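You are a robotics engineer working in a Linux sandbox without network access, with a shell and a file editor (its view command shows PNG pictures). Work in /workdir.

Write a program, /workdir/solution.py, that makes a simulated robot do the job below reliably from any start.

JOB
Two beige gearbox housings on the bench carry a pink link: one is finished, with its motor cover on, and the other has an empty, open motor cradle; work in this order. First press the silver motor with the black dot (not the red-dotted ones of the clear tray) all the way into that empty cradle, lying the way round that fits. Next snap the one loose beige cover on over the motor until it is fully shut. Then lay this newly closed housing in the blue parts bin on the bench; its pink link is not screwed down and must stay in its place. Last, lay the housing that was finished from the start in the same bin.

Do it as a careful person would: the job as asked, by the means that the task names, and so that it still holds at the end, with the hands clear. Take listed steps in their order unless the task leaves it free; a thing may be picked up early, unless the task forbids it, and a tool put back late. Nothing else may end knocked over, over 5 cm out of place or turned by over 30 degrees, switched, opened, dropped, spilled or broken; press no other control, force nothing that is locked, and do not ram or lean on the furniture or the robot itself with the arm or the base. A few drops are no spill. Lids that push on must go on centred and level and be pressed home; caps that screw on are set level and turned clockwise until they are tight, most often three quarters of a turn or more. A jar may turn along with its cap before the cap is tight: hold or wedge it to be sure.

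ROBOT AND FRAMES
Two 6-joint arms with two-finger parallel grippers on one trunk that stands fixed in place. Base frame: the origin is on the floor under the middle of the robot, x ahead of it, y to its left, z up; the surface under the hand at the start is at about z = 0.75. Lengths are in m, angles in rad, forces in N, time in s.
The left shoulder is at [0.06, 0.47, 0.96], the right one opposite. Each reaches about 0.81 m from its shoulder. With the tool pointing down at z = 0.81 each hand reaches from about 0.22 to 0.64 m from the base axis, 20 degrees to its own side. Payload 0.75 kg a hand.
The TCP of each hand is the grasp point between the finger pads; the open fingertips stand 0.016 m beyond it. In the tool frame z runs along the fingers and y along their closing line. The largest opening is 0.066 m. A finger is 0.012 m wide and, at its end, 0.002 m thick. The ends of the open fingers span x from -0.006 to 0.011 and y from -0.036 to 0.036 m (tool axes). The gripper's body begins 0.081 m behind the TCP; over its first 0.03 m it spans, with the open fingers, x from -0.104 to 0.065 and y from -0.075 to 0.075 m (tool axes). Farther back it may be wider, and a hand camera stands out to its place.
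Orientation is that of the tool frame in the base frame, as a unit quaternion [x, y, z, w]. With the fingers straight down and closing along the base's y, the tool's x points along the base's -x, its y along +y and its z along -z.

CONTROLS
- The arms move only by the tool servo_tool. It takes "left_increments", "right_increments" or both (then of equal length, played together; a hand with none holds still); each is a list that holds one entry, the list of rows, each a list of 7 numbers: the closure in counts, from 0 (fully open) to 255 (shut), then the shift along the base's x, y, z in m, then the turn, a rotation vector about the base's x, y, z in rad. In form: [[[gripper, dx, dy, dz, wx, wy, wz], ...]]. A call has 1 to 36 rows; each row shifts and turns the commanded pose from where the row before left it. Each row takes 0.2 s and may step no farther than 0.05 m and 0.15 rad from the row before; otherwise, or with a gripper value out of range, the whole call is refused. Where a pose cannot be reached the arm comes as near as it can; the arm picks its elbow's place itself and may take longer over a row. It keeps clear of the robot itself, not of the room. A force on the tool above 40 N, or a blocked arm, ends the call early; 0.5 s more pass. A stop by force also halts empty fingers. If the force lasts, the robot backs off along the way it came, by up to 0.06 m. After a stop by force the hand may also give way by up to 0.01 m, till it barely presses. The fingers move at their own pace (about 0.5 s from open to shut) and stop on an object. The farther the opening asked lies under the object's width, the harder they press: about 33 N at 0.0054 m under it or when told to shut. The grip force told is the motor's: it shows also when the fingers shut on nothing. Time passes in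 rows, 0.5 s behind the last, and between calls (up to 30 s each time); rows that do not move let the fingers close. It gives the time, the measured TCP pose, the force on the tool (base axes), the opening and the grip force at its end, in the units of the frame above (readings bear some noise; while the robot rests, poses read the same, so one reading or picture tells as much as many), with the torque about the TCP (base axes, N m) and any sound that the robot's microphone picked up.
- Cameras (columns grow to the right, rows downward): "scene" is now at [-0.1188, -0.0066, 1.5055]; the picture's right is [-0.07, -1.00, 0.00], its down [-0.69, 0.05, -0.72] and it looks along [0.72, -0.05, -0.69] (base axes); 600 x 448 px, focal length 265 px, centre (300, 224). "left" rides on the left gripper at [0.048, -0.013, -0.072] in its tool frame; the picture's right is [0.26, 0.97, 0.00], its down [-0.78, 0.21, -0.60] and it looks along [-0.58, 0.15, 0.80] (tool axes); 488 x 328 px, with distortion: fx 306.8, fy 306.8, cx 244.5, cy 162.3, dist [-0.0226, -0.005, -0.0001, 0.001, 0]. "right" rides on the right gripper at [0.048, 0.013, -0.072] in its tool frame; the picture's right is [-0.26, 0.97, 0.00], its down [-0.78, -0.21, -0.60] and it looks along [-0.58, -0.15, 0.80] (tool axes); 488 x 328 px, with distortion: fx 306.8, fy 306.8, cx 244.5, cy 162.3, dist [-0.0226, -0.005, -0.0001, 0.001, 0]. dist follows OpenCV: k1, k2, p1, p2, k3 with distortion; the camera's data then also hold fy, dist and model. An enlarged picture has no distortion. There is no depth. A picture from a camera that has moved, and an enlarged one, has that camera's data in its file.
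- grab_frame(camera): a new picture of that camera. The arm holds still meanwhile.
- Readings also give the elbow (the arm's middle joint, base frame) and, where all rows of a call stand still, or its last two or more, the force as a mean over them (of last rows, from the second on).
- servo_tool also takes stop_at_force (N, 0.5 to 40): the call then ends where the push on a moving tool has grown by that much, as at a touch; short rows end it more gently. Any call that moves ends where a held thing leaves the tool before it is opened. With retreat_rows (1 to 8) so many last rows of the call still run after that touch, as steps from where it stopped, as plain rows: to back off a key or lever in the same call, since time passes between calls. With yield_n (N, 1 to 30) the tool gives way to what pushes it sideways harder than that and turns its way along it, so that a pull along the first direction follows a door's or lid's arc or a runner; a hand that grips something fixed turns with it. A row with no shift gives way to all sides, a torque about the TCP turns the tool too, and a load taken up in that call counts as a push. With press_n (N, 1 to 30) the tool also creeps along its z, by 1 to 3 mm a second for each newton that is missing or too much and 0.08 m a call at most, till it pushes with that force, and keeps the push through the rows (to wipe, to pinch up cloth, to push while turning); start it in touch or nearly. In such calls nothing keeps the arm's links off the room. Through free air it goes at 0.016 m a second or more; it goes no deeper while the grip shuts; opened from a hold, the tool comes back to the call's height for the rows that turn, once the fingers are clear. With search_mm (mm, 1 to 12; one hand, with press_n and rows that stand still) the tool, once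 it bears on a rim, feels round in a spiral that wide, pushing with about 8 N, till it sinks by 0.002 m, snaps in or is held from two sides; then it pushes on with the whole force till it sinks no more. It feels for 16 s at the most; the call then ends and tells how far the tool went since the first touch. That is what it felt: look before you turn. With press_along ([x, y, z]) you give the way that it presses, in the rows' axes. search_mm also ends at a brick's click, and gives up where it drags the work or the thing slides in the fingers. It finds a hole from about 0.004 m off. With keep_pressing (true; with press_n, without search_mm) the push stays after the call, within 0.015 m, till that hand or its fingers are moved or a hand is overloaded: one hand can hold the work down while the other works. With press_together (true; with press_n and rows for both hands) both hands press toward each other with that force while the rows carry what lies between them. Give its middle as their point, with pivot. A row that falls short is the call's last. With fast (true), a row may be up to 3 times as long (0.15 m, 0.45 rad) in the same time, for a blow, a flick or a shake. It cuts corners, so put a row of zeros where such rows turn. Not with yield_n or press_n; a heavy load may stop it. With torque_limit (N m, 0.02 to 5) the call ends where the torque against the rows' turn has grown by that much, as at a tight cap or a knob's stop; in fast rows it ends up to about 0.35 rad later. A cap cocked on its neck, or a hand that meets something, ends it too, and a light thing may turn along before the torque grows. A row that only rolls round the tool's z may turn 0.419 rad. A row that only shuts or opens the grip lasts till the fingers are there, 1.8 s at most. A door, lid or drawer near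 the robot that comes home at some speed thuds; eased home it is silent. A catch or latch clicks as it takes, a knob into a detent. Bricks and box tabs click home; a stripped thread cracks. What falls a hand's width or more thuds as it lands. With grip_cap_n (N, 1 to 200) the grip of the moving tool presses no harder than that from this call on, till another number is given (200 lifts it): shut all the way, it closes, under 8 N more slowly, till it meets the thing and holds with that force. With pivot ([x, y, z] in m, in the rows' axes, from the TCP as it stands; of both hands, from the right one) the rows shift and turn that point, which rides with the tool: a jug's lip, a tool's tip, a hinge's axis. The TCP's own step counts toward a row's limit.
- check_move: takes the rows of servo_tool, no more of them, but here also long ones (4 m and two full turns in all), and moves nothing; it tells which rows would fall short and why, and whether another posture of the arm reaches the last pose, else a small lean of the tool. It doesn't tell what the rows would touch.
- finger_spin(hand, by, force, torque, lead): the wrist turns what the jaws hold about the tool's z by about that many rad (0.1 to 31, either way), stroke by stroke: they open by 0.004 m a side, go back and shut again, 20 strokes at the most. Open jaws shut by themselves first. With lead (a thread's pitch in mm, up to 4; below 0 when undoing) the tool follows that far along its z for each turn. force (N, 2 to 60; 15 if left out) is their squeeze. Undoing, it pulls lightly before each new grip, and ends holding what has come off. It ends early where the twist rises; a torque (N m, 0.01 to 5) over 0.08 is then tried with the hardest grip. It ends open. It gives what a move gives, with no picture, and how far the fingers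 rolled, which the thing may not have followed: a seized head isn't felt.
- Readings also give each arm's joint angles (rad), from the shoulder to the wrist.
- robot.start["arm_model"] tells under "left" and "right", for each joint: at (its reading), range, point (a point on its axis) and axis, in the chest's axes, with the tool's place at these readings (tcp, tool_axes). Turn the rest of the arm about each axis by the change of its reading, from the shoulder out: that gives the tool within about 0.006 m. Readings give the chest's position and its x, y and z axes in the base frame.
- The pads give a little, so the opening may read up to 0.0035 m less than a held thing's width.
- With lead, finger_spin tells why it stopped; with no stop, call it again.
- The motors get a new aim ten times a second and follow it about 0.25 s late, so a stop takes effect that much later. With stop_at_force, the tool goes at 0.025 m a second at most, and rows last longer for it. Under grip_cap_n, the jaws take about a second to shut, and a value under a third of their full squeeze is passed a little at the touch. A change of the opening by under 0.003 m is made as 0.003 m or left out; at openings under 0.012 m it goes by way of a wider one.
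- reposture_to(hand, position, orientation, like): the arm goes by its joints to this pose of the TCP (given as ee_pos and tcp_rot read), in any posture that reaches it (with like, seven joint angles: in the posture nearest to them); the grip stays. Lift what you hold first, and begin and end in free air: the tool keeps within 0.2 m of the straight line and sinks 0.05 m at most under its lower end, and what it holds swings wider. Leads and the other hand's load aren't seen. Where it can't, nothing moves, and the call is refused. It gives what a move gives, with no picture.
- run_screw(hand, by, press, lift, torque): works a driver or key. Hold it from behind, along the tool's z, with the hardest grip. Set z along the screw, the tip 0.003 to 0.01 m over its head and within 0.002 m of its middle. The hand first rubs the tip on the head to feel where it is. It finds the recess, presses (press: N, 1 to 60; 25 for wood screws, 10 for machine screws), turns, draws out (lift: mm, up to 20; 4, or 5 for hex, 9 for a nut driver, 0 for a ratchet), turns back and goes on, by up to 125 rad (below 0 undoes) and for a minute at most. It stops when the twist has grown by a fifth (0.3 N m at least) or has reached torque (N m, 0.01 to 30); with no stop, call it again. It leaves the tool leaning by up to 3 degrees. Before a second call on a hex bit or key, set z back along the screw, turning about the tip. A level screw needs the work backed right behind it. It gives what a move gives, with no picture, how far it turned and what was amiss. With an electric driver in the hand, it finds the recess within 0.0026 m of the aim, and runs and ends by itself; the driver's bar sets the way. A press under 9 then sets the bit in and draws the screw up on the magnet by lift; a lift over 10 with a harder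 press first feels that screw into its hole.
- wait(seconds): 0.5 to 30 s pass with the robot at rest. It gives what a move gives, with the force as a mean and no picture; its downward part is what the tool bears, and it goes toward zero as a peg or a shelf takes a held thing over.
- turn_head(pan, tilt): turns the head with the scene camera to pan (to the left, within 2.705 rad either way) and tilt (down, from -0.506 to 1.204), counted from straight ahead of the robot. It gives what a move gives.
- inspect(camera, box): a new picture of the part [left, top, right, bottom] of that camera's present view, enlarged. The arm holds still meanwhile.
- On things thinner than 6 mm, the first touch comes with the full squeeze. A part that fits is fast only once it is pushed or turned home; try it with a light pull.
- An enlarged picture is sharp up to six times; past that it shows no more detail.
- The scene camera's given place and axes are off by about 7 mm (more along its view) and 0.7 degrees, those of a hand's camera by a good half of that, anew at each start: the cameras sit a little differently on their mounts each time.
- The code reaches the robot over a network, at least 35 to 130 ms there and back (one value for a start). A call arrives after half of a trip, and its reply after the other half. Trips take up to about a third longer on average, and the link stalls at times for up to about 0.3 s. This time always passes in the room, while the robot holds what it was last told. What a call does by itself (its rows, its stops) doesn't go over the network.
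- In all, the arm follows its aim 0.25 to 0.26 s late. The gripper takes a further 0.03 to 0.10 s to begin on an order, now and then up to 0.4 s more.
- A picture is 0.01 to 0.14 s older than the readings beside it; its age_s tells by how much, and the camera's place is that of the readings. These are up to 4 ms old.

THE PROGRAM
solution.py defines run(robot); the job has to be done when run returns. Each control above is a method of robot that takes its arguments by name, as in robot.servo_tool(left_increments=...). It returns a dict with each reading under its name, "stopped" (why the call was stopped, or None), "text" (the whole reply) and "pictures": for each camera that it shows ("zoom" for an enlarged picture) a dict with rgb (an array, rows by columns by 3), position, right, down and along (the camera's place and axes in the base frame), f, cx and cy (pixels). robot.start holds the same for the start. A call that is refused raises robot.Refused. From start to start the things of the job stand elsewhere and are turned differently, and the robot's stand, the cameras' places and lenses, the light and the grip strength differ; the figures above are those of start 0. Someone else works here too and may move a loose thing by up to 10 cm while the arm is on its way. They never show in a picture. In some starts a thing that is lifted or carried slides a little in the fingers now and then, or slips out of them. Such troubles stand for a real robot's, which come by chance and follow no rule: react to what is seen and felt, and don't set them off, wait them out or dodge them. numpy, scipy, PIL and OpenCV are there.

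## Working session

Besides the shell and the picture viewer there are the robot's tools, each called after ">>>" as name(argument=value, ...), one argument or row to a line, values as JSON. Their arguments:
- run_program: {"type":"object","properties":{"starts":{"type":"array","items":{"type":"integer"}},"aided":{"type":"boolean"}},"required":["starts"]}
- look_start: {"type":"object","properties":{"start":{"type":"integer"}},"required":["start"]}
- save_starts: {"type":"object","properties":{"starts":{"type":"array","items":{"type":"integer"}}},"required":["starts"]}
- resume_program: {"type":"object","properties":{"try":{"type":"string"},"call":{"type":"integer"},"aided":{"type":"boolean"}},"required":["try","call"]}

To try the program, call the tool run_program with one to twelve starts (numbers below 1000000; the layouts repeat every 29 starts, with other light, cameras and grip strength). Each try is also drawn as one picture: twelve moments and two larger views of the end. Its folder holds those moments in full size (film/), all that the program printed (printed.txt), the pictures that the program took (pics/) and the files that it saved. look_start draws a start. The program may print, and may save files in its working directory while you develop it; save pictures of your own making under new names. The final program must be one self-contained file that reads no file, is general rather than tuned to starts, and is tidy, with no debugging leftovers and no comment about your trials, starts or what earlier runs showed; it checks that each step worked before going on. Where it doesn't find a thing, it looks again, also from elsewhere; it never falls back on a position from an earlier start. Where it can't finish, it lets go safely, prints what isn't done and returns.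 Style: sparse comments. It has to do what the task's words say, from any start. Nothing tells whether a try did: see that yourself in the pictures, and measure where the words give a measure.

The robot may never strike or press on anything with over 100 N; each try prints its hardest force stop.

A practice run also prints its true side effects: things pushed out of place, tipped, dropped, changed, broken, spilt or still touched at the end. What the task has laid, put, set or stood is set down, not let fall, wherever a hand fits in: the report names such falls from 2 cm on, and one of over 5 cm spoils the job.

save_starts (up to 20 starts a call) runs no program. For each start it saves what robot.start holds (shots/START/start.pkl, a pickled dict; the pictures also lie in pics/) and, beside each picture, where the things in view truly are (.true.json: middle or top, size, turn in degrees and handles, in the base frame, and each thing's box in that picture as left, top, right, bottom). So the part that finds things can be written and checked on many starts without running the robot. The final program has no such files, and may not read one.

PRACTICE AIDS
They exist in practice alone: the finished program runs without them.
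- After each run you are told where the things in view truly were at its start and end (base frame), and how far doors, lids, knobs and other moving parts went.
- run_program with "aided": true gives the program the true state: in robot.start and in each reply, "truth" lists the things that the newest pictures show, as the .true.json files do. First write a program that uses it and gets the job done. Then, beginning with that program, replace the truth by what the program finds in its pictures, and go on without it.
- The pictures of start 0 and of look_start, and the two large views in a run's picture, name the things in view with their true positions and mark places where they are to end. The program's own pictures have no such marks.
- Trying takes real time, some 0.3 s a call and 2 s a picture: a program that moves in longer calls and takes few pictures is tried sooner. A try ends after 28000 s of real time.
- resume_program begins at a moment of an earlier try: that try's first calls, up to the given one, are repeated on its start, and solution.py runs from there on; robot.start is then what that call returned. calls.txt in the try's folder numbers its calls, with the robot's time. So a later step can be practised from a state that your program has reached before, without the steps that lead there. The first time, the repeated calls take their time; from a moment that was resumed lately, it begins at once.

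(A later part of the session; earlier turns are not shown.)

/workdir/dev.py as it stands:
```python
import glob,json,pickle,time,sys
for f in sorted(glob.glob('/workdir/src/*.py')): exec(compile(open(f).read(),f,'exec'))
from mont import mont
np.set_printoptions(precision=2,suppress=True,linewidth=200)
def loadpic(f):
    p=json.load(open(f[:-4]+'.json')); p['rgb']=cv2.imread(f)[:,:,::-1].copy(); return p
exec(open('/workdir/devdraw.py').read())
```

```bash
cd /workdir; cat src/j_steps.py
```

```text
# ---------------------------------------------------------------- the job

RIB_TOP, TUCKED = 9.4 * MM, 6 * MM
DIP = 0.115


def dip_side(arm, T):
    return np.sign((shoulder(arm.side) - T[:3, 3]) @ T[:3, 1])


def gate(arm, T):
    """Where the motor enters the cradle of a housing at T, with its end nearer the shoulder dipped."""
    return T @ MOTOR_SEAT @ pose(UP * RIB_TOP, rx(-DIP * dip_side(arm, T)))


def ends(off):
    """The heights of the lower and the higher end of a part at this pose relative to its seat."""
    return off[2, 3] + np.array([-12, 12]) * MM * abs(off[2, 1])


def ready(off, side):
    """Whether the motor's dipped end lies within the cradle and its other end is not caught on the ribs."""
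    low, high = ends(off)
    gap = -side * off[1, 3]
    return low < RIB_TOP + 0.5 * MM * np.sign(gap - 2 * MM) and gap > -0.9 * MM and (
        high > RIB_TOP + 0.3 * MM or gap < 1 * MM and tilt_of(off) < DIP + 0.02)


def tucking(off, side):
    """Shifts, along the housing's axes, that bring the dipped end to its ribs, push on and meanwhile go down.

    The push is in line with the housing's middle, so that the housing does not turn."""
    heading = np.array([-0.24, 0.97, 0]) if side > 0 else np.array([0.37, -0.93, 0])
    closed = np.array([0, side * MM - off[1, 3], min(0, RIB_TOP - off[2, 3])])
    pushed = closed + heading * np.clip(200 * MM * (tilt_of(off) - 0.085), 1 * MM, 6 * MM)
    sunk = pushed + 6 * MM * heading + UP * (TUCKED - off[2, 3] - pushed[2])
    return np.vstack([np.linspace(A, B, int(norm(B - A) / (1.2 * MM)) + 2)[1:]
                      for A, B in ((np.zeros(3), closed), (closed, pushed), (pushed, sunk))])


def engaged(off):
    """Whether a part at this pose relative to its seat has both ends below the ribs' tops."""
    return np.abs(off[:2, 3]).max() < 2 * MM and ends(off)[1] < RIB_TOP - 1.2 * MM and norm(rotvec(off)) < 0.13


def uphill(T):
    """A small shift towards the higher end of a part that lies aslant."""
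    return levelled(T)[:3, 1] * np.clip(0.04 * T[2, 1], -4 * MM, 4 * MM)


def slots(side, turns):
    """Places for a housing across one half of the bin's floor, in the bin's frame."""
    return [pose(np.array([u, v * side, BIN_FLOOR]) * MM, rz(turn * np.pi / 2))
            for turn in turns for u, v in ((-4, 35), (0, 35), (4, 35), (0, 38))]


class Job(Hands):
    def __init__(self, robot):
        super().__init__(robot)
        self.bin_home = None

    def prepare(self):
        for arm in self.rig.arms:
            if arm.mount is None:
                arm.calibrate()
        if any(thing.T is None for thing in self.loose):
            self.locate()
        for arm in self.rig.arms:
            if arm not in self.arms:
                self.true_up(self.use(arm))

    # ------------------------------------------------------------ motor and cover

    def entry(self, part, arm, T):
        return gate(arm, T) if part is self.motor else T @ part.seat

    def awkwardness(self, T):
        """How hard it is to fit the parts that are still loose to the housing at T."""
        boxes = self.boxes(self.fresh, self.motor, self.cover)
        return max(min([cost for arm in self.arms for (_, grip), cost in holds([arm], part, self.entry(part, arm, T), boxes).items()
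                        if not grip.lean], default=np.inf) for part in (self.motor, self.cover) if part in self.loose)

    def gauge(self, arm, span=8 * MM):
        """The held part's pose relative to its seat, by sight."""
        view = arm.look(apply(arm.now() @ inv(arm.hold), arm.load.model.hull), 22 * MM)
        self.feel(arm, view)
        self.fresh.put(self.fresh.T)
        return inv(self.sight(arm, self.fresh, span, view) @ arm.load.seat) @ arm.now() @ inv(arm.hold)

    def line_up(self, arm, wanted, within):
        """Brings the held part to a pose relative to its seat, to within so many mm along the housing's axes."""
        within = np.array(within) * MM
        for attempt in range(8):
            off = self.gauge(arm, 8 * MM if attempt else 0.025)
            miss = inv(wanted) @ off
            if np.all(np.abs(miss[:3, 3]) < 1.3 * within) and norm(rotvec(miss)) < 0.025:
                return off
            goal = arm.now() @ inv(arm.hold) @ inv(miss) @ arm.hold
            if miss[2, 3] > 6 * MM:
                arm.move(raised(goal, 1.5 * MM), pace=0.01)
            arm.settle(goal, within[[1, 0, 2]])
        raise Trouble(f"the {arm.load.name} does not come over its seat")

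    def centred(self, arm, within):
        """The held part's pose relative to its seat, after the wrist has brought it into the middle across the housing."""
        off = self.gauge(arm)
        for _ in range(3):
            if abs(off[0, 3]) < within:
                break
            arm.swing(-off[0, 3] * self.fresh.T[:3, 0])
            off = self.gauge(arm)
        return off

    def draw_out(self, arm):
        """Lifts the held part off the housing. If the housing comes along, it lowers both again and returns False."""
        H, T = arm.now(), self.fresh.T
        arm.move(raised(H, 8 * MM), pace=0.004, free=False)
        arm.settle(raised(H, 8 * MM), np.array([5, 5, 2]) * MM)
        view = arm.look(apply(T @ arm.load.seat, arm.load.model.hull), 30 * MM).without(self.load_hull(arm))
        found = max((search(view, self.fresh.model, S, 8 * MM, [0], (20, 20, 3, 0.1, 0.1, 0.5))
                     for S in (T, arm.now() @ inv(H) @ T)), key=lambda f: f.score)
        if (found.T @ arm.load.seat - T @ arm.load.seat)[2, 3] < 3.5 * MM:
            return True
        arm.move(H, pace=0.004, free=False)
        return False

    def tuck_motor(self, arm):
        """The motor's dipped end pushes the housing along by the cradle's ribs, while its other end sinks past the ribs opposite."""
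        for _ in range(5):
            T = self.fresh.T
            side, sinking = dip_side(arm, T), arm.sinking()
            drift = T[:3, 0] * (sinking @ T[:3, 0])
            hover = shifted(arm.swung(gate(arm, T) @ arm.hold, -4 * MM * side * T[:3, 1]), -(5 * sinking + 2.5 * drift) * MM)
            off = self.line_up(arm, inv(T @ MOTOR_SEAT) @ hover @ inv(arm.hold), (0.9, 0.9, 1.2))
            arm.sink(off[2, 3] - RIB_TOP)
            off = self.centred(arm, 0.6 * MM)
            for _ in range(3):
                if not ready(off, side):
                    break
                arm.sweep(tucking(off, side) @ self.fresh.T[:3, :3].T)
                off = self.gauge(arm)
                if engaged(off):
                    self.centred(arm, 0.8 * MM)
                    return
            if not self.draw_out(arm):
                return
        raise Trouble("the motor does not go between the cradle's ribs")

    def poise_cover(self, arm):
        self.fresh.model = HOUSING_OPEN
        self.line_up(arm, pose(np.array([0, -0.4, 7]) * MM), (0.5, 0.45, 1))
        self.fresh.model = HOUSING_BASE

    def leave(self, arm):
        part, H = arm.load, arm.now()
        part.put(H @ inv(arm.hold))
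        self.loose.remove(part)
        arm.let_go(arm.grip.release)
        arm.move(raised(H, 0.022), pace=0.01)

    def examine(self, part):
        """Stands a hand over the seat, ready to push, and measures how the part lies on it."""
        S, boxes = self.fresh.T @ part.seat, self.boxes(self.fresh)
        arm, push = min(itertools.product(self.arms, part.pushes), key=lambda way: (
            2 * way[1].cost + effort(way[0], S @ way[1].G, 0.06, boxes) + norm(way[0].solve(S @ way[1].G) - way[0].joints())))
        self.use(arm).spread(0.06)
        arm.travel(raised(S @ push.G, 0.022) @ pose((0.008, 0, 0)))
        hull = apply(part.T, part.model.hull)
        view = arm.look(apply(S, part.model.hull), 22 * MM)
        self.fresh.put(self.fresh.T)
        S = self.sight(arm, self.fresh, 0.012, view.without([hull], 2 * MM)) @ part.seat
        found = max((fit([view], part.model, S @ pose(UP * h * MM, rx(a)), (4, 2.5, 1.5, 0.9, 0.6, 0.5), (10, 10, 10, 0.2, 0.2, 0.2))
                     for h in (0, 3, 6, 9) for a in (0, 0.2, -0.2)), key=lambda f: f.score)
        if found.score < 0.5:
            self.loose.append(part)
            raise Trouble(f"the {part.name} is not on the housing")
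        part.put(found.T)
        return arm, push, inv(S) @ found.T

    def press(self, arm, part, push, most):
        """Pushes, nearer the part's higher end, harder step by step till it has snapped in and bears a firm push."""
        H = shifted(self.fresh.T @ part.seat @ push.G, uphill(part.T))
        top = max(0, (part.T @ push.G - H)[2, 3]) + 9 * MM * abs(part.T[2, 1])
        arm.spread(push.width)
        arm.move(raised(H, top + 6 * MM), within=1 * MM)
        arm.move(raised(H, top + 1 * MM), pace=0.004, free=False)
        for force in range(0, 24, 3):
            arm.bear_on(H, force)
            if arm.sense("mean force")[2] > (14 if self.rig.snapped else most):
                break
        arm.move(raised(H, 0.02), pace=0.008, free=False)

    def retake(self, arm, part):
        """Lifts a part that lies askew off the housing and puts it on the bench."""
        boxes = self.boxes(self.fresh)
        grip = min(part.grips, key=lambda g: g.cost + effort(arm, part.T @ g.G, g.release, boxes)
                   + 2 * norm(arm.solve(part.T @ g.G) - arm.joints()))
        H = shifted(part.T @ grip.G, uphill(part.T))
        H[2, 3] = max(H[2, 3], BENCH + 15.5 * MM)
        arm.spread(grip.release + 3 * MM)
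        arm.move(raised(H, 0.016), within=0.6 * MM)
        arm.move(H, pace=0.005, free=False)
        arm.grasp(part, grip)
        arm.move(raised(H, 0.025), pace=0.008, free=False)
        self.feel(arm)
        self.set_down(arm)

    def mount(self, part, enter):
        presses = 0
        for _ in range(9):
            if part in self.loose:
                self.improve(self.fresh, self.awkwardness)
                arm, _ = self.bring(part, lambda: self.route(part, lambda arm: [self.entry(part, arm, self.fresh.T)], self.fresh))
                self.rig.snapped, presses = False, 0
                enter(arm)
                self.leave(arm)
            arm, push, off = self.examine(part)
            flush = off[2, 3] < 1.2 * MM and norm(rotvec(off)) < 0.03
            if presses and (self.rig.snapped or presses > 1 and flush):
                return
            if self.rig.snapped or engaged(off) and presses < 2:
                self.press(arm, part, push, 22 + 5 * presses)
                presses += 1
            else:
                self.retake(arm, part)
        raise Trouble(f"the {part.name} does not snap in")

    def seat_motor(self):
        self.mount(self.motor, self.tuck_motor)

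    def snap_cover(self):
        self.mount(self.cover, self.poise_cover)
        self.fresh.model = HOUSING_SHUT

    # ------------------------------------------------------------ the bin

    def berths(self, housing):
        """Free places in the bin. The loose link points to the wall, away from the fingers that bring the second housing."""
        places = slots(1, [1]) + slots(-1, [-1]) if housing is self.fresh else slots(1, (1, -1)) + slots(-1, (1, -1))
        taken = self.bin.boxes(np.eye(4))
        return [S for S in places if min(box.gap(apply(S, housing.skin)) for box in taken) > 4 * MM]

    def slide_bin(self, goal):
        """Slides the bin along the bench by its near wall."""
        def planner():
            boxes = self.boxes(self.bin)
            plans = [Plan(cost + effort(arm, goal @ grip.G, grip.release, boxes), arm, grip, goal)
                     for (arm, grip), cost in holds(self.arms, self.bin, self.bin.T, boxes).items()
                     if self.bin.T[0, :3] @ grip.G[:3, 3] < -0.05]
            return min((p for p in plans if p.cost < np.inf), key=lambda p: p.cost, default=None), True

        known = self.bin.T
        arm = self.take(self.bin, planner)[0].arm
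        if self.bin_home is None:
            self.bin_home, goal = levelled(self.bin.T), shifted(levelled(self.bin.T), (goal - known)[:3, 3])
        H = goal @ arm.hold
        H[2, 3] = arm.now()[2, 3]
        arm.move(H, pace=0.009, free=False)
        self.bin.put(levelled(arm.now() @ inv(arm.hold)))
        arm.let_go(arm.grip.release)
        arm.move(raised(H, 0.04), pace=0.015)
        self.sight(arm, self.bin, 0.02)
        if apart(self.bin.T, goal)[0] > 0.015:
            raise Trouble("the bin has not come along")

    def fetch_bin(self):
        """Draws the bin nearer where the hands would not reach well into it, and clears its way first."""
        housings = [housing for housing in (self.fresh, self.finished) if housing in self.loose]
        sides = [side for side in (1, -1) if all(side * place[1, 3] < 0 for place in self.bin.contents.values())]

        def swept(B):
            return [Box(blend(self.bin.T, B, t), self.bin.bounds) for t in np.linspace(0, 1, 4)]

        def hindrance(housing, S, B):
            if min(box.gap(apply(S, housing.skin)) for box in swept(B)) < 0.015:
                return np.inf
            return min(holds(self.arms, housing, S, self.bin.boxes(B) + self.boxes(housing, self.bin)).values(), default=np.inf)

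        def cost(pull):
            B = shifted(self.bin.T, (-pull, 0, 0))
            walls = self.bin.boxes(B)
            reach = max((min(grip.cost + effort(arm, B @ S @ grip.G, grip.release, walls, LIFTS[-1])
                             for S in slots(side, [side]) for arm in self.arms for grip in self.fresh.grips) for side in sides), default=0)
            return 1.5 * reach + 25 * pull + (6 if self.bin_home is not None else 2) * (pull > 0) \
                + sum(min(hindrance(housing, housing.T, B), 4) for housing in housings)

        def onward(housing, S):
            boxes, places = self.bin.boxes(goal) + self.boxes(housing, self.bin), [goal @ P for P in self.berths(housing)]
            plan = direct(housing, S, holds(self.arms, housing, S, boxes), lambda arm: places, boxes, boxes, LIFTS[-1])
            return hindrance(housing, S, goal) + (plan.cost if plan else 20)

        goal = shifted(self.bin.T, (-min(np.arange(0, 0.16, 0.015), key=cost), 0, 0))
        if apart(goal, self.bin.T)[0] < 0.01:
            return
        self.keep_free = swept(goal)
        for housing in housings:
            if hindrance(housing, housing.T, goal) > 6:
                self.improve(housing, functools.partial(onward, housing))
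            if hindrance(housing, housing.T, goal) == np.inf:
                raise Trouble(f"the {housing.name} is in the bin's way")
        self.slide_bin(goal)
        self.keep_free = []

    def stow(self, housing):
        def places(arm):
            return [self.bin.T @ S for S in self.berths(housing)]

        def planner():
            """The arm that is to lay the housing in the bin first measures the bin with its hand empty."""
            plan, last = self.route(housing, places)
            if plan and last and self.bin.witness is not plan.arm:
                self.use(plan.arm).spread(OPEN)
                plan.arm.travel(raised(plan.goal @ plan.grip.G, LIFTS[-1]))
                self.sight(plan.arm, self.bin, 0.03)
                plan, last = self.route(housing, places)
            return plan, last

        if housing in self.loose:
            self.fetch_bin()
            self.bin.witness, before = None, self.scout.glance(self.bin)
            arm, goal = self.bring(housing, planner)
            if apart(before, self.scout.glance(self.bin))[0] > 8 * MM:
                raise Trouble("the bin has been moved")
            self.feel(arm)
            self.lay(arm, goal, stow=True)
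            self.sight(arm, housing, 0.012)
            self.bin.contents[housing] = inv(self.bin.T) @ housing.T

    def stow_fresh(self):
        if self.fresh in self.loose:
            self.locate()
        self.stow(self.fresh)

    def stow_finished(self):
        self.stow(self.finished)

    def return_bin(self):
        if self.bin_home is not None and apart(self.bin.T, self.bin_home)[0] > 0.012:
            self.slide_bin(self.bin_home)
        for arm in self.rig.arms:
            arm.park()

    def recover(self):
        self.keep_free = []
        for arm in self.rig.arms:
            if arm.load and arm.filled() and arm.load is not self.bin:
                arm.move(raised(arm.now(), 0.015), pace=0.008, free=False)
                self.set_down(arm)
            elif arm.load:
                arm.let_go(arm.grip.release)
        for thing in self.scout.survey(self.loose):
            if isinstance(thing, Part) and thing.T is not None:
                self.loose.remove(thing)


def run(robot):
    job = Job(robot)
    for step in (job.prepare, job.seat_motor, job.snap_cover, job.stow_fresh, job.stow_finished, job.return_bin):
        for attempt in range(4):
            try:
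                if attempt:
                    job.recover()
                step()
                break
            except Trouble as trouble:
                print(trouble)
        else:
            return print("not done:", step.__name__)
```

```bash
cd /workdir; cat src/c_fit.py src/d_models.py; cat dbg.py exp7.py tk.sh lg.sh
```

```text
# ---------------------------------------------------------------- fitting edge models to pictures

YELLOW, BRIGHT, ORANGE, CONTRAST, BLUE = range(5)


class Model:
    """Edge samples in mm. Seen from outside, an edge has the higher value of its channel on its left."""

    def __init__(self, step, hull):
        self.step, self.hull, self.parts = step, hull, []

    def edge(self, points, channel=YELLOW, face=UP, limb=False, weight=1.0):
        P = np.asarray(points, float)
        run = np.r_[0, np.cumsum(np.linalg.norm(np.diff(P, axis=0), axis=1))]
        n = max(1, round(run[-1] / self.step))
        at = lambda s: np.column_stack([np.interp(s, run, P[:, k]) for k in range(3)])
        s = (np.arange(n) + 0.5) * run[-1] / n
        along = at(s + 0.05) - at(s - 0.05)
        along /= np.linalg.norm(along, axis=1)[:, None]
        faces = face(at(s), along) if callable(face) else np.tile(face, (n, 1))
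        self.parts.append((at(s) * MM, along, faces, np.full(n, channel), np.full(n, limb), np.full(n, weight)))

    def done(self, scale=1.0):
        self.X, self.along, self.face, self.channel, self.limb, self.weight = map(np.concatenate, zip(*self.parts))
        self.X, self.centre = scale * self.X, self.hull.mean(0)
        return self

    def unsigned(self):
        """The same edges, for any background."""
        other = copy.copy(self)
        other.channel = np.full_like(self.channel, CONTRAST)
        return other


def outward(X, along):
    return np.cross(along, UP)


def arc(x, y, z, r, a0=0, a1=360):
    a = np.radians(np.linspace(a0, a1, 25))
    return np.column_stack([x + r * np.cos(a), y + r * np.sin(a), np.full(25, z)])


def oblong(x0, x1, y0, y1, z, r=0.01):
    P = np.vstack([arc(x1 - r, y1 - r, z, r, 0, 90), arc(x0 + r, y1 - r, z, r, 90, 180),
                   arc(x0 + r, y0 + r, z, r, 180, 270), arc(x1 - r, y0 + r, z, r, 270, 360)])
    return np.vstack([P, P[:1]])


class Camera:
    def __init__(self, T, f, c, size):
        self.T, self.f, self.c, self.size = T, f, c, size

    def project(self, X):
        Y = apply(inv(self.T), X)
        return self.c + self.f * Y[..., :2] / np.maximum(Y[..., 2:], 1e-3)

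    def ray(self, uv):
        return self.T[:3, :3] @ np.r_[(np.asarray(uv) - self.c) / self.f, 1]

    def on_level(self, uv, z):
        d = self.ray(uv)
        return self.T[:3, 3] + d * (z - self.T[2, 3]) / d[2]

    def scale(self, X):
        return self.f / max(apply(inv(self.T), X)[2], 0.02)


class View(Camera):
    """An undistorted picture, white-balanced on the bench."""

    def __init__(self, picture, T=None, white=None):
        rgb = picture["rgb"].astype(np.float32)
        if T is None:
            T = pose(picture["position"], frame(picture["right"], picture["down"], picture["along"]))
        super().__init__(T, picture["f"], np.array([picture["cx"], picture["cy"]]) - 0.5, np.array(rgb.shape[1::-1]))
        self.white = bench_white(rgb) if white is None else white
        self.rgb = rgb / self.white
        r, g, b = self.rgb.transpose(2, 0, 1)
        self.planes = np.dstack([1.6 * (0.75 * g + 0.25 * r - b), (r + g + b) / 3, r - b, b - r])
        self.hidden = np.zeros(rgb.shape[:2], np.uint8)
        self.blurs = {}

    def outline(self, X):
        return cv2.convexHull(np.clip(self.project(X), -9000, 9000).round().astype(np.int32))

    def mask(self, hulls, margin=0):
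        m = np.zeros_like(self.hidden)
        for X in hulls:
            cv2.fillConvexPoly(m, self.outline(X), 1)
            if margin:
                cv2.polylines(m, [self.outline(X)], True, 1, max(1, int(2 * margin * self.scale(X.mean(0)))))
        return m

    def without(self, hulls, margin=0.7 * MM):
        other = copy.copy(self)
        other.hidden = self.hidden | self.mask(hulls, margin)
        return other

    def shows(self, uv):
        i = np.clip(uv.round().astype(int), 0, self.size - 1)
        return np.all((uv > 2) & (uv < self.size - 3), axis=-1) & (self.hidden[i[..., 1], i[..., 0]] == 0)

    def blurred(self, sigma):
        sigma = 0.7 * 1.5 ** max(0, round(np.log(max(sigma, 0.7) / 0.7) / np.log(1.5)))
        if sigma not in self.blurs:
            self.blurs[sigma] = cv2.GaussianBlur(self.planes, (0, 0), sigma)
        return self.blurs[sigma], sigma

    def colour(self, X):
        uv = self.project(X)
        return sample(self.rgb, uv[None])[0][self.shows(uv)]


def bench_white(rgb):
    px = rgb[::4, ::4].reshape(-1, 3)
    level = px.mean(1)
    grey = (np.ptp(px, axis=1) < 0.3 * level) & (level > 70)
    if grey.sum() < 100:
        return np.full(3, 150, np.float32)
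    px = px[grey]
    return np.median(px[px.mean(1) >= np.median(px.mean(1))], axis=0)


def sample(image, uv):
    uv = uv.astype(np.float32)
    return cv2.remap(image, uv[..., 0], uv[..., 1], cv2.INTER_LINEAR, borderMode=cv2.BORDER_REPLICATE)


def facing(view, model, T):
    """Samples turned to the camera: their indices, pixels and left-hand normals."""
    sight = apply(inv(T), view.T[:3, 3]) - model.X
    sight /= np.linalg.norm(sight, axis=1)[:, None]
    cos = (sight * model.face).sum(1)
    i = np.flatnonzero(np.where(model.limb, np.abs(cos) < 0.053, cos > 0.06))
    uv = view.project(apply(T, model.X[i]))
    t = view.project(apply(T, model.X[i] + 1e-4 * model.along[i])) - uv
    t /= np.linalg.norm(t, axis=1)[:, None] + 1e-12
    return i, uv, np.column_stack([t[:, 1], -t[:, 0]])


def response(change, channel):
    pick = np.array([0, 1, 2, 1, 3])[channel].reshape(-1, *[1] * (change.ndim - 1))
    g = np.take_along_axis(change, pick, -1)[..., 0]
    either = channel == CONTRAST
    g[either] = np.hypot(g[either], 1.5 * change[either][..., 2])
    return g


def match_edges(view, model, T, reach):
    i, uv, n = facing(view, model, T)
    seen = view.shows(uv)
    i, uv, n = i[seen], uv[seen], n[seen]
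    if not len(i):
        return i, uv, n, np.zeros(0)
    span = max(reach * view.scale(apply(T, model.centre)), 2.0)
    planes, sigma = view.blurred(span / 7)
    s = np.linspace(-span, span, 29)
    line = uv[:, None] + n[:, None] * s[None, :, None]
    d = n[:, None] * sigma
    g = response(sample(planes, line + d) - sample(planes, line - d), model.channel[i])
    peak = (g[:, 1:-1] >= g[:, :-2]) & (g[:, 1:-1] > g[:, 2:]) & (g[:, 1:-1] > 0.02) & view.shows(line[:, 1:-1])
    merit = np.where(peak, np.sqrt(np.abs(g[:, 1:-1])) * np.exp(-(s[1:-1] / span) ** 2), 0)
    k, rows = merit.argmax(1) + 1, np.arange(len(i))
    a, b, c = g[rows, k - 1], g[rows, k], g[rows, k + 1]
    at = s[k] + (s[1] - s[0]) * np.clip(0.5 * (a - c) / np.minimum(a - 2 * b + c, -1e-9), -1, 1)
    return i, uv + n * at[:, None], n, np.where(merit.max(1) > 0, np.clip(b / 0.1, 0, 1), 0)


class Fit:
    def __init__(self, T, score, count):
        self.T, self.score, self.count = T, score, count


def fit(views, model, T, reaches=(2.5, 1.5, 0.9, 0.6, 0.5), firm=(20, 20, 20, 0.2, 0.2, 0.5), prior=None):
    """Refines a pose. firm: how far it may stray from the prior, in mm and rad along the model's axes."""
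    prior = T if prior is None else prior
    stiff = 1 / (np.array(firm) * [MM, MM, MM, 1, 1, 1])
    about = pose(model.centre)
    score = count = 0
    for reach in np.array(reaches) * MM:
        found = [(v, *match_edges(v, model, T, reach)) for v in views]
        for _ in range(4):
            D = inv(prior @ about) @ T @ about
            H, b = np.diag(stiff ** 2), -stiff ** 2 * np.r_[D[:3, 3], rotvec(D)]
            good = total = count = 0
            for view, i, uv, n, strength in found:
                if not len(i):
                    continue
                C = inv(view.T) @ T
                Y = apply(C, model.X[i])
                k = view.f / Y[:, 2:]
                r = ((uv - view.c - k * Y[:, :2]) * n).sum(1)
                g = k * np.column_stack([n, -(n * Y[:, :2]).sum(1) / Y[:, 2]]) @ C[:3, :3]
                J = np.hstack([g, np.cross(model.X[i] - model.centre, g)])
                soft = np.maximum(0.22 * reach * k[:, 0], 0.6)
                w = model.weight[i] * strength / (1 + (r / soft) ** 2) ** 1.5 / (3 * soft) ** 2
                H += J.T @ (J * w[:, None])
                b += J.T @ (w * r)
                near = np.abs(r) < np.maximum(0.25 * MM * k[:, 0], 0.9)
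                good += (model.weight[i] * np.minimum(2 * strength, 1) * near).sum()
                total += model.weight[i].sum()
                count += len(i)
            step = np.linalg.solve(H, b)
            T = T @ about @ pose(step[:3], rot(step[3:])) @ inv(about)
            score = good / max(total, 25)
    return Fit(T, score, count)


def seek(view, model, T, span, turns, keep=3, grain=1.0):
    """Rough poses near T, slid on its level by up to span and turned by the given angles, best first."""
    centre = apply(T, model.centre)
    k = view.scale(centre)
    stride = max(1, round(grain * MM * k))
    planes, sigma = view.blurred(stride)
    gy, gx = (d[::stride, ::stride] * 2 * sigma for d in np.gradient(planes, axis=(0, 1)))
    clear = view.hidden[::stride, ::stride, None] == 0
    m = max(1, int(span * k / stride))
    gx, gy = (np.pad(d * clear, ((2 * m, 2 * m), (2 * m, 2 * m), (0, 0))) for d in (gx, gy))
    rough = []
    for turn in turns:
        S = T @ pose(model.centre, rz(turn)) @ pose(-model.centre)
        i, uv, n = facing(view, model, S)
        cell = (uv / stride).round().astype(int) + m
        usable = np.flatnonzero(np.all((cell >= 0) & (cell < np.array(gx.shape[1::-1]) - 2 * m), axis=1))
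        usable = usable[::max(1, len(usable) // 150)]
        if len(usable) < 8:
            continue
        change = np.stack([gx[y:y + 2 * m + 1, x:x + 2 * m + 1] * a + gy[y:y + 2 * m + 1, x:x + 2 * m + 1] * b
                           for (x, y), (a, b) in zip(cell[usable], n[usable].astype(np.float32))])
        g = np.tanh(response(change, model.channel[i[usable]]) / 0.12)
        total = np.tensordot(model.weight[i[usable]], g, 1) / len(usable)
        peaks = np.argwhere(total == cv2.dilate(total, np.ones((3, 3))))
        for y, x in sorted(peaks, key=lambda p: -total[p[0], p[1]])[:max(1, keep // len(turns))]:
            there = view.on_level(view.project(centre) + stride * np.array([x - m, y - m]), centre[2])
            rough.append((total[y, x], shifted(S, there - centre)))
    return [S for _, S in sorted(rough, key=lambda r: -r[0])[:keep]]


# ---------------------------------------------------------------- the parts, in mm, z = 0 where they stand

MOTOR_SEAT = pose(np.array([-13, 39, 2]) * MM)
COVER_SEAT = pose(np.array([0, 42.3, 9.76]) * MM)
BIN_HALF, BIN_RIM, BIN_WALL, BIN_FLOOR = np.array([75, 100]), 75, 3, 4


def cover_top(m, offset=(0, 0, 0)):
    m.edge(oblong(-25.95, 25.95, -17.6, 17.6, 12.5, 3.44) + offset)
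    for x in -19.25 + 3.62 * np.arange(5):
        m.edge(oblong(x - 0.69, x + 0.69, -9.06, 4.52, 12.2, 0.68)[::-1] + offset)


def cover_model():
    m = Model(1.0, box_corners((-26, 26), (-17.6, 17.6), (3, 12.5)))
    cover_top(m)
    for side in ([[25.86, -14, 4.05], [25.86, 0, 4.05]], [[-25.86, 0, 4.05], [-25.86, -14, 4.05]],
                 [[15, 17.67, 4.05], [-15, 17.67, 4.05]]):
        m.edge(side, face=outward)
    return m.done()


def housing_model(cradle=False, cover=False):
    m = Model(1.5, box_corners((-26, 26), (-60, 60), (0, 19)))
    rim, deck, box = 13.39, 9.44, 19.16

    def rear(z, inset=0):
        return np.vstack([arc(15.5, 49.52, z, 10.48 - inset, 0, 90), arc(-15.5, 49.52, z, 10.48 - inset, 90, 180)])

    def front(z):
        return np.vstack([arc(-22.16, -56.18, z, 3.82, 180, 270), arc(22.16, -56.18, z, 3.82, 270, 360)])

    m.edge(np.vstack([rear(0), front(0), rear(0)[:1]]), face=outward)
    m.edge([[-25.98, 22, rim], [-25.98, -18.4, rim]])
    m.edge([[25.98, -18.4, rim], [25.98, 6, rim]])
    m.edge(np.vstack([[-25.98, -18.4, box], [-25.98, -60, box], front(box)[25:], [25.98, -44, box]]))
    for hole in ((-17.02, 12.99, deck, 1.42), (-23.56, -30.41, box, 0.71), (-21.07, -10.93, 14.51, 0.9)):
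        m.edge(arc(*hole)[::-1])
    m.edge([[x, y, 9.56] for x, y in ((-4.78, 8.77), (5.75, 8.77), (5.75, -0.59), (-4.78, -0.59), (-4.78, 1.62),
                                      (4.23, 1.62), (4.23, 6.3), (-4.78, 6.3), (-4.78, 8.77))])
    m.edge(oblong(15.09, 16.88, -39.74, -29.74, box)[::-1])
    if cradle:
        m.edge(np.vstack([[25.98, 26, rim], rear(rim), [-25.98, 22, rim]]))
        m.edge(np.vstack([[24.36, 27, rim], rear(rim, 1.62), [-24.36, 26, rim]])[::-1])
        for x, y, z, outer, inner in ((7, 39, 19.45, 3.68, 1.91), (19.04, 51.97, 14.42, 2.48, 0.9)):
            m.edge(arc(x, y, z, outer))
            m.edge(arc(x, y, z, inner)[::-1])
        m.edge([[-0.6, 26, 11.51], [-0.6, 54.29, 11.51], [-8, 54.29, 11.51]])
        m.edge([[-2.04, 53, 11.51], [-2.04, 27, 11.51]])
        m.edge([[-9.49, 23.2, deck], [-9.49, 16.65, deck], [-16.51, 16.65, deck], [-16.51, 23.2, deck]])
    if cover:
        cover_top(m, COVER_SEAT[:3, 3] / MM)
    return m.done()


def motor_model():
    m = Model(0.7, box_corners((-10, 10), (-11.9, 11.9), (0, 15)))
    flat = np.arcsin(0.75)

    def section(y, radius=10, start=-1):
        t = np.linspace(start * flat, flat, 12)
        half = np.column_stack([radius * np.cos(t), np.full(12, y), 7.5 + radius * np.sin(t)])
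        return np.vstack([half, half[::-1] * [-1, 1, 1]])

    def radial(X, along):
        n = np.cross([0, -1, 0], along)
        return n * np.sign((n * (X - [0, 0, 7.5])).sum(1))[:, None]

    m.edge(arc(0, 4.08, 15, 2.89)[::-1], BRIGHT, weight=2)
    m.edge(oblong(-3.93, 3.93, -10.25, -9.25, 15, 0.4)[::-1], BRIGHT)
    m.edge(section(6.81, start=0.4), BRIGHT, radial)
    m.edge(section(-11.87), CONTRAST, radial)
    m.edge(section(11.87, 9.82), CONTRAST, radial)
    for s in (-1, 1):
        m.edge(oblong(4.37 * s - 0.95, 4.37 * s + 0.95, 8.41, 11.87, 15.23), ORANGE, weight=2)
        m.edge([[6.6 * s, -10.9, 15], [6.6 * s, 5.8, 15]], CONTRAST, weight=0.5)
        for t in np.radians(np.arange(-45, 46, 6)):
            n = np.array([s * np.cos(t), 0, np.sin(t)])
            m.edge([10 * n + [0, -10.9, 7.5], 10 * n + [0, 3.8, 7.5]], CONTRAST, n, True, 0.5)
    return m.done(1.01)


def bin_model():
    x, y = BIN_HALF
    m = Model(2.5, box_corners((-x, x), (-y, y), (0, BIN_RIM)))
    m.edge(oblong(-x, x, -y, y, BIN_RIM, 8), CONTRAST)
    m.edge(oblong(-x, x, -y, y, 0, 8), BLUE, outward)
    return m.done()


def fingertip_model(width):
    m = Model(0.8, box_corners((-5, 5), (-33, 33), (-20, 0)))
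    for s in (-1, 1):
        y = s * (width / MM / 2 + 0.06)
        outer = [[10.38, y + 9.34 * s, -22], [4.97, y + 2.28 * s, 0]]
        inner = [[4.97, y, 0], [-4.97, y, 0], [-10.38, y + 1.25 * s, -22]]
        for points in (outer, inner):
            m.edge(points[::-s], BRIGHT, -UP)
    return m.done()


def finger_hulls(width):
    hulls = []
    for s in (-1, 1):
        y = s * width / MM / 2
        hulls += [np.vstack([box_corners((-5, 5), (y, y + 2.3 * s), [0]), box_corners((-21, 21), (y, y + 25 * s), [-60])]),
                  box_corners((-29, 23), (y + 3 * s, y + 27 * s), (-58, -80))]
    return hulls


HOUSING_OPEN, HOUSING_SHUT = housing_model(cradle=True), housing_model(cover=True)
HOUSING_BASE, COVER, MOTOR, BIN = housing_model(), cover_model(), motor_model(), bin_model()




# dev hooks
import pickle as _pk, time as _tm, traceback as _tb
np.set_printoptions(precision=2,suppress=True,linewidth=200)
_LOG={'views':[],'calls':[]}; _t0=_tm.time(); _lines=open('log.txt','w'); _rig=[None]
def say(*a):
    print('%6.1f'%(_rig[0].reading['time'] if _rig[0] else 0),*a,file=_lines,flush=True)
_print=print
def print(*a,**k):
    if k: return _print(*a,**k)
    say(*a)
def _ps(T): return '(%.1f %.1f %.1f | %.1f t%.1f)'%(*(T[:3,3]*1e3),np.degrees(yaw_of(T)),np.degrees(min(tilt_of(T),np.pi-tilt_of(T))))
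_MN={id(v):k for k,v in list(globals().items()) if isinstance(v,Model)}
_vi=View.__init__
def _vinit(self,*a,**k):
    _vi(self,*a,**k); self.rec={'rgb':a[0]['rgb'],'f':self.f,'cx':self.c[0]+.5,'cy':self.c[1]+.5,'T':self.T,'white':self.white,'fits':{},'n':len(_LOG['views']),'t':_rig[0].reading['time']}; _LOG['views'].append(self.rec)
View.__init__=_vinit
_fit=fit
def fit(views,model,T,*a,**k):
    F=_fit(views,model,T,*a,**k); n=_MN.get(id(model),'tips'); r=views[0].rec['fits']
    if n not in r or F.score>r[n][1]: r[n]=(F.T,F.score,F.count,np.packbits(views[0].hidden>0))
    return F
_call=Rig.call
def _c(self,control,**k):
    _rig[0]=self; r=_call(self,control,**k)
    _LOG['calls'].append((control,{a:b for a,b in k.items()},{a:b for a,b in r.items() if a not in('pictures','truth')},[a.aim for a in self.arms]))
    if r.get('stopped') or 'sound' in r.get('text','') or 'heard' in r.get('text',''): say('!!',r.get('stopped'),[l for l in r['text'].split('\n') if 'sound' in l or 'heard' in l])
    return r
Rig.call=_c
_ri=Rig.__init__
def _r(self,robot): self.reading=robot.start; _rig[0]=self; _ri(self,robot)
Rig.__init__=_r
def _wrap(cls,name,show):
    f=getattr(cls,name)
    def g(self,*a,**k):
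        t=_tm.process_time()
        try: r=f(self,*a,**k)
        except Trouble as e: say(name,'TROUBLE',e,_last()); raise
        s=show(self,r,*a,**k)
        if s is not None: say(name,s,'cpu %.1f'%(_tm.process_time()-t) if _tm.process_time()-t>2 else '')
        return r
    g.__name__=name; setattr(cls,name,g)
def _last():
    v=_LOG['views'][-1]; return 'v%d '%v['n']+' '.join('%s %.2f/%d'%(k,x[1],x[2]) for k,x in v['fits'].items())
def _pl(p): return 'none' if p is None else '%s cost %.1f tilt %.0f lean %.1f w%.0f -> %s'%(p.arm.name,p.cost,np.degrees(np.arcsin(p.grip.G[2,0])),p.grip.lean,p.grip.width*1e3,_ps(p.goal))
_wrap(Scout,'identify',lambda s,r,t,*a:f'{t.name} {r} {_ps(t.T) if r else ""} {_last()}')
_wrap(Scout,'glance',lambda s,r,t:f'{_ps(r)} {_last()}')
_wrap(Hands,'sight',lambda s,r,arm,t,*a,**k:f'{arm.name} {t.name[:8]} {_ps(r)} {_last()}')
_wrap(Hands,'true_up',lambda s,r,arm:f'{arm.name} {np.degrees(arm.error[:6])} {arm.error[6:]*1e3}')
_wrap(Hands,'route',lambda s,r,t,*a:f'{t.name[:8]} {_pl(r[0])} last={r[1]}')
_wrap(Hands,'detour',lambda s,r,t,*a:f'{t.name[:8]} {_pl(r)}')
_wrap(Hands,'take',lambda s,r,t,*a:f'{t.name[:8]} width {r[0].arm.sense("width")} hold {_ps(r[0].arm.hold)}')
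_wrap(Hands,'feel',lambda s,r,arm,*a:f'{(arm.hold-arm.grip.G)[:3,3]*1e3} {np.degrees(rotvec(arm.hold@inv(arm.grip.G)))} {_last()}')
def _off(o): return '%s %s'%((o[:3,3]/MM).round(1),np.degrees(rotvec(o)).round(1))
_wrap(Job,'gauge',lambda s,r,arm,*a:f'{_off(r)} H{_ps(s.fresh.T)} {_last()}')
_wrap(Job,'leave',lambda s,r,arm:f'{arm.sense("width")}')
_wrap(Job,'line_up',lambda s,r,arm,w,*a:f'wanted {_off(w)}')
_wrap(Job,'examine',lambda s,r,p:f'{p.name} {r[0].name} {_off(r[2])} snapped={s.rig.snapped} {_last()}')
_wrap(Arm,'bear_on',lambda s,r,H,f:f'{f} {(inv(H)@s.now())[:3,3]*1e3} {s.sense("mean force")}')
_wrap(Hands,'lay',lambda s,r,arm,g,**k:f'{arm.name} {_ps(g)}')
_wrap(Job,'slide_bin',lambda s,r,g:f'{_ps(g)} -> {_ps(s.bin.T)}')
for _n in ('retake','recover','seat_motor','snap_cover','fetch_bin','stow_fresh','stow_finished','return_bin'): _wrap(Job,_n,lambda s,r,*a:'DONE')
_run=run
def run(robot):
    try: _run(robot)
    except Exception: say(_tb.format_exc()); _print('EXC',_tb.format_exc().strip().split('\n')[-1])
    finally: _pk.dump(_LOG,open('log.pkl','wb'))

_wrap(Job,'draw_out',lambda s,r,arm:f'{r} {_last()}')
_wrap(Arm,'sweep',lambda s,r,sh:f'{sh[-1]*1e3} n={len(sh)}')
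def _probe(self):
    part=self.motor
    arm,_=self.bring(part,lambda: self.route(part,lambda arm:[self.entry(part,arm,self.fresh.T)],self.fresh))
    for k in range(5):
        print('=====',k,'side',dip_side(arm,self.fresh.T),'hand tilt %.1f'%np.degrees(np.pi-tilt_of(arm.now())),'sinking',arm.sinking()@self.fresh.T[:3,:3])
        self.tuck_motor(arm)
        if k==4 or not self.draw_out(arm): break
    self.leave(arm); self.examine(part)
    raise SystemExit
Job.seat_motor=_probe
_run2=run
def run(robot):
    try: _run2(robot)
    except SystemExit: pass
#!/bin/bash
for s in "$@"; do echo "== $s"; W=600 ./lg.sh $s 'identify\|true_up\|feel \|sight \|bear_on\|detour\|DONE\|line_up\|route' | sed 's/ v[0-9]* MOTOR.*HOUSING_OPEN/ H/; s/ t0.0//; s/ 7[45][0-9]\.[0-9] |/ |/; s/  */ /g' | grep -v 'gauge \[[^]]* \(1[2-9]\|[2-9][0-9]\)\.[0-9]* *\] \[' | cut -c1-130; done
#!/bin/bash
# lg.sh START [skip-pattern]
d=$(ls -d /workdir/runs/*_start$1 | tail -1); grep -v '^  File\|^    [a-z~^]\|^     *[~^]' $d/log.txt | cut -c1-${W:-190} | grep -v "${2:-@@@}"
```

```bash
cd /workdir; ls runs | tail -8; cat lag.py; ./tk.sh 37 14 | head -90
```

```text
031_start14
031_start3
031_start37
031_start5
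032_start14
032_start3
032_start37
032_start5
import sys; sys.path.insert(0,'/workdir')
from dev import *
import glob as G
s=sys.argv[1]; run=sorted(G.glob('/workdir/runs/*_start'+s))[-1] if '_' not in s else '/workdir/runs/'+s
L=pickle.load(open(run+'/log.pkl','rb')); t0,t1=float(sys.argv[2]),float(sys.argv[3]); name=sys.argv[4] if len(sys.argv)>4 else 'right'; side=SIDE[name]
np.set_printoptions(formatter={'float':lambda x:'%5.1f'%x})
pc=pq=pp=None
for c,k,r,aims in L['calls']:
    if not t0<=r['time']<=t1: continue
    T=pose(r[name+'_ee_pos'],Rotation.from_quat(r[name+'_tcp_rot']).as_matrix())@TIP
    q=np.delete(r[name+'_joint angles'],2); J=jacobian(q,side); q=q+J.T@np.linalg.solve(J@J.T+0.3*np.eye(3),(T-forward(q,side))[:3,3])
    cmd=inverse(aims[list(SIDE).index(name)],side)
    if pc is not None: print('%6.1f n%-2d dc'%(r['time'],len(k.get(name+'_increments',[[]])[0])),(cmd-pc)[:5]*1e3,'dq',(q-pq)[:5]*1e3,'lag',(cmd-q)[:5]*1e3,'dp',(T[:3,3]-pp)*1e3)
    pc,pq,pp=cmd,q,T[:3,3]
== 37
 85.9 take motor width 0.0187 hold (0.9 -0.7 6.5 | -90.9 t7.1) 
 93.5 ===== 0 side 1.0 hand tilt 1.2 sinking [ 0.01 0.43 -1. ]
 104.5 gauge [ 0.3 -4. 9.5] [-6.6 -0.1 0.4] H(326.1 -224.2 | 129.5) H 0.78/204 
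 109.7 sweep [-11.02 -12.83 -3.48] n=16 
 109.7 gauge [-1.8 1.7 9.8] [-2.3 0.2 0.6] H(321.8 -231.2 | 129.3) H 0.78/174 
 113.5 draw_out True v26 HOUSING_OPEN 0.79/197 
 114.9 the right hand does not get to its place
 135.2 lay right (288.2 -111.3 | 8.0) 
 173.1 take motor width 0.0187 hold (-0.5 0.8 6.2 | -90.4 t7.1) 
 180.7 ===== 0 side 1.0 hand tilt 0.3 sinking [ 0.02 0.45 -1. ]
 196.9 gauge [-0.7 -1.9 9.5] [-5.3 0.1 0.3] H(320.6 -231.9 | 129.2) H 0.78/198 
 199.5 gauge [ 0.9 -2. 9.4] [-5.6 -0.3 -0.2] H(320.8 -232.3 | 129.6) H 0.76/196 
 203.3 gauge [-1.1 -2.2 9.7] [-5.2 0.1 -0.2] H(320.6 -231.6 | 129.4) H 0.79/203 
 207.2 gauge [ 1.1 -2.5 9.5] [-5.7 -0.1 -0.6] H(320.3 -231.6 | 129.6) H 0.75/199 
 211.6 sweep [-8.07 -9.48 -3.46] n=12 
 211.6 gauge [1.6 0.6 7.3] [-2.5 0.6 -1.8] H(315.2 -238.3 | 130.9) H 0.81/167 
 211.6 gauge [1.6 0.5 7.4] [-2.5 0.5 -1.8] H(315.2 -238.3 | 130.8) H 0.81/165 
 214.4 gauge [1.5 0.6 7.3] [-2.4 1. -2.1] H(316.5 -239.6 | 131.1) H 0.83/165 
 215.8 gauge [1.4 0.5 7.2] [-2.5 1.4 -2.1] H(317.4 -240.7 | 131.3) H 0.82/165 
 217.2 gauge [1.3 0.6 7.4] [-2.2 1.9 -2.1] H(318.3 -241.8 | 131.3) H 0.81/165 
 219.0 draw_out True v47 HOUSING_OPEN 0.74/212 
 219.0 ===== 1 side 1.0 hand tilt 2.5 sinking [ 0.04 0.6 -1. ]
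 220.4 the right hand does not get to its place
 236.4 lay right (288.3 -111.3 | 8.0) 
 263.9 take motor width 0.0187 hold (-0.3 0.7 7.0 | -89.7 t6.9) 
 271.9 ===== 0 side 1.0 hand tilt 1.3 sinking [ 0.05 0.46 -1. ]
 287.1 gauge [-0.9 -2.2 9.8] [-5.9 0.2 0.6] H(318.7 -241.5 | 131.6) H 0.77/198 
 288.6 gauge [-0. -3. 9.8] [-6.1 -0.2 0.3] H(318.8 -241.2 | 131.6) H 0.75/202 
 293.4 sweep [ -8.81 -11.16 -3.78] n=14 
 293.4 gauge [-1.5 0.5 8. ] [-2.8 0.3 1.1] H(313.5 -249.1 | 131.0) H 0.84/173 
 297.3 sweep [-4.43 -6.08 -1.96] n=8 
 297.3 gauge [-1.6 0.6 7.6] [-0.7 0.8 1.4] H(310.8 -253.7 | 130.7) H 0.79/169 
 297.3 gauge [-1.6 0.4 7.3] [-1. 0.7 1.5] H(310.8 -253.7 | 130.7) H 0.80/169 
 301.3 gauge [-1.5 0.6 7.6] [-0.5 0.1 1.5] H(309.5 -252.9 | 130.8) H 0.78/170 
 302.6 gauge [-1.5 0.3 7.3] [-1. -0.1 1.6] H(308.8 -251.9 | 130.8) H 0.81/169 
 304.1 gauge [-1.4 0.5 7.5] [-0.7 -0.3 1.6] H(307.9 -250.8 | 130.8) H 0.81/169 
 308.1 draw_out True v67 HOUSING_OPEN 0.79/196 
 308.1 ===== 1 side 1.0 hand tilt 4.2 sinking [ 0.05 0.63 -1. ]
 309.7 the right hand does not get to its place
 327.3 lay right (289.3 -110.8 | 7.5) 
 354.5 take motor width 0.0187 hold (-0.0 -0.2 6.7 | -86.7 t7.1) 
 362.4 ===== 0 side 1.0 hand tilt 1.2 sinking [ 0.05 0.48 -1. ]
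 375.4 gauge [ 0.2 -4.9 9.7] [-6.6 -0.3 -0.1] H(307.6 -250.4 | 131.2) H 0.75/205 
 380.9 sweep [-11.27 -13.69 -3.72] n=16 
 380.9 gauge [-1.7 0.4 7.7] [-2.1 0.3 1. ] H(302.1 -260.0 | 129.9) H 0.79/176 
 380.9 gauge [-1.7 0.5 7.8] [-1.9 0.2 1. ] H(302.1 -260.0 | 129.9) H 0.78/178 
 383.8 gauge [-1.6 0.5 7.8] [-1.8 -0.1 1.1] H(301.2 -259.1 | 129.9) H 0.77/178 
 385.2 gauge [-1.5 0.4 7.7] [-2. -0.6 1.1] H(300.0 -257.6 | 129.6) H 0.79/178 
 386.6 gauge [-1.3 0.5 7.7] [-1.8 -0.7 1.8] H(298.9 -256.6 | 128.7) H 0.81/174 
 388.5 draw_out True v85 HOUSING_OPEN 0.76/222 
 388.5 ===== 1 side 1.0 hand tilt 3.4 sinking [ 0.02 0.65 -1. ]
 390.0 the right hand does not get to its place
 390.0 not done: _probe
== 14
 22.8 the housing with the loose link is not where it was
 114.6 take motor width 0.0189 hold (-0.4 0.6 6.3 | 100.2 t0.3) 
 119.3 ===== 0 side -1.0 hand tilt 6.8 sinking [-0.22 -0.22 -1. ]
 138.1 gauge [-0.4 3.5 10.1] [ 7.1 0.7 -0. ] H(298.6 -65.5 | 18.8) H 0.93/105 
 143.3 sweep [ 9.26 -13.42 -4.06] n=16 
 143.3 gauge TROUBLE the housing with the loose link is not where it was H 0.45/101
 143.3 the housing with the loose link is not where it was
 159.3 lay right (422.7 -35.6 | -69.3) 
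 190.1 take motor width 0.0189 hold (0.0 0.9 5.9 | 147.0 t0.4) 
 194.7 ===== 0 side -1.0 hand tilt 6.8 sinking [-0.23 -0.21 -1. ]
 209.2 gauge [-1.2 3.3 10. ] [7.5 2.1 0.3] H(305.8 -76.5 | 19.6) H 0.94/93 
 210.7 gauge [-0.2 2. 10.5] [6.6 2.1 0.4] H(305.8 -76.4 | 19.6) H 0.91/97 
 215.8 sweep [ 8.93 -11.86 -4.51] n=15 
 215.8 gauge [1.7 2.7 8.1] [ 5.8 0.1 -0.5] H(312.5 -84.7 | 19.6) H 0.97/97 
 217.6 draw_out True v46 HOUSING_OPEN 0.93/120 
 227.9 gauge [-0.3 1. 10.2] [ 6.1 0.5 -0. ] H(312.6 -84.4 | 19.6) H 0.93/98 
 229.8 draw_out True v49 HOUSING_OPEN 0.95/128 
 241.4 gauge [0.8 3.9 9.9] [7.4 0.5 0.2] H(312.1 -84.7 | 19.6) H 0.97/101 
 245.3 gauge [-1.5 4.1 10.4] [7.6 1.2 0.4] H(312.2 -84.4 | 19.4) H 0.93/98 
 249.2 gauge [ 0.4 4.4 10.7] [7.5 0.9 0.4] H(312.3 -84.5 | 19.5) H 0.93/104 
 254.7 sweep [ 9.7 -14.12 -4.67] n=17 
 254.7 gauge [ 2. -0.2 7.5] [ 2.9 -1. 1.4] H(319.7 -94.1 | 18.3) H 0.96/89 
 254.7 gauge [ 2. -0.1 7.4] [ 3.1 -0.9 1.4] H(319.7 -94.1 | 18.4) H 0.95/91 
 256.4 gauge [ 2. -0.2 7.5] [ 2.6 -0.4 0.9] H(318.5 -95.6 | 18.9) H 0.92/89 
 259.1 gauge [ 1.9 -0.1 7.4] [2.9 0.3 0.6] H(316.5 -96.1 | 19.1) H 0.91/91 
 261.8 gauge [ 1.8 -0.2 7.5] [2.5 0.7 0.6] H(314.4 -96.8 | 19.0) H 0.97/89 
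 263.8 draw_out True v60 HOUSING_OPEN 0.93/114 
 263.8 ===== 1 side -1.0 hand tilt 3.2 sinking [-0.3 -0.29 -1. ]
 266.6 the right hand does not get to its place
 292.6 lay right (422.5 -34.6 | -70.3) 
 319.2 take motor width 0.0189 hold (0.1 0.4 6.6 | -67.7 t0.2) 
 325.9 ===== 0 side -1.0 hand tilt 6.5 sinking [-0.25 -0.21 -1. ]
 338.3 gauge [0.1 4.1 9.3] [7.4 0.7 0.3] H(314.5 -96.5 | 19.0) H 0.89/108 
 343.7 sweep [ 9.49 -13.9 -3.32] n=17 
 343.7 gauge TROUBLE the housing with the loose link is not where it was H 0.53/96
```

```bash
cd /workdir; ./tk.sh 3 5 | grep -v 'lay right\|lay left\|take motor' | cut -c1-100 | head -80
```

```text
== 3
 147.6 ===== 0 side -1.0 hand tilt 1.5 sinking [-0.15 -0.28 -1. ]
 156.2 the right hand does not get to its place
 210.8 ===== 0 side -1.0 hand tilt 1.3 sinking [-0.15 -0.28 -1. ]
 222.5 gauge [0.2 5.1 9.9] [ 7.3 -1.2 -0.5] H(345.4 -168.2 | -10.6) H 0.88/110 
 227.9 sweep [ 1.18 -17.79 -3.94] n=18 
 227.9 gauge TROUBLE the housing with the loose link is not where it was H 0.44/110
 227.9 the housing with the loose link is not where it was
 279.5 ===== 0 side -1.0 hand tilt 1.3 sinking [-0.16 -0.28 -1. ]
 288.1 the right hand does not get to its place
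 347.8 ===== 0 side -1.0 hand tilt 1.1 sinking [-0.16 -0.28 -1. ]
 358.7 the right hand does not get to its place
 358.7 not done: _probe
== 5
 98.6 ===== 0 side 1.0 hand tilt 0.3 sinking [ 0.39 0.02 -1. ]
 110.1 gauge [-1. -5.1 8.8] [-7.5 -0.6 0.1] H(267.8 -177.9 | -132.1) H 0.84/173 
 112.5 gauge [ 0.2 -5.1 8.9] [-7.5 -0.8 0.1] H(267.7 -177.9 | -132.2) H 0.86/170 
 117.7 sweep [15.1 -9.79 -2.94] n=17 
 117.7 gauge TROUBLE the housing with the loose link is not where it was H 0.45/149
 117.7 the housing with the loose link is not where it was
 183.3 ===== 0 side 1.0 hand tilt 1.3 sinking [ 0.39 0.01 -1. ]
 201.0 gauge [ 0.5 -4.6 9.2] [-8.3 -0.9 -0.3] H(279.1 -185.3 | -132.4) H 0.89/173 
 206.0 sweep [14.67 -9.48 -3.17] n=16 
 206.0 gauge TROUBLE the housing with the loose link is not where it was H 0.37/64
 206.0 the housing with the loose link is not where it was
 271.5 ===== 0 side 1.0 hand tilt 0.7 sinking [ 0.38 -0. -1. ]
 287.9 gauge [-0.9 -4.8 9.8] [-7.2 1.1 0.2] H(288.1 -189.5 | -133.0) H 0.82/178 
 290.3 gauge [-0.3 -5. 9.9] [-7.3 1.3 0.1] H(288.3 -189.6 | -132.9) H 0.87/172 
 295.4 sweep [14.84 -9.87 -3.87] n=16 
 295.4 gauge TROUBLE the housing with the loose link is not where it was H 0.47/154
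 295.4 the housing with the loose link is not where it was
 379.6 ===== 0 side 1.0 hand tilt 0.3 sinking [ 0.38 -0.02 -1. ]
 389.1 the right hand does not get to its place
 389.1 not done: _probe
```

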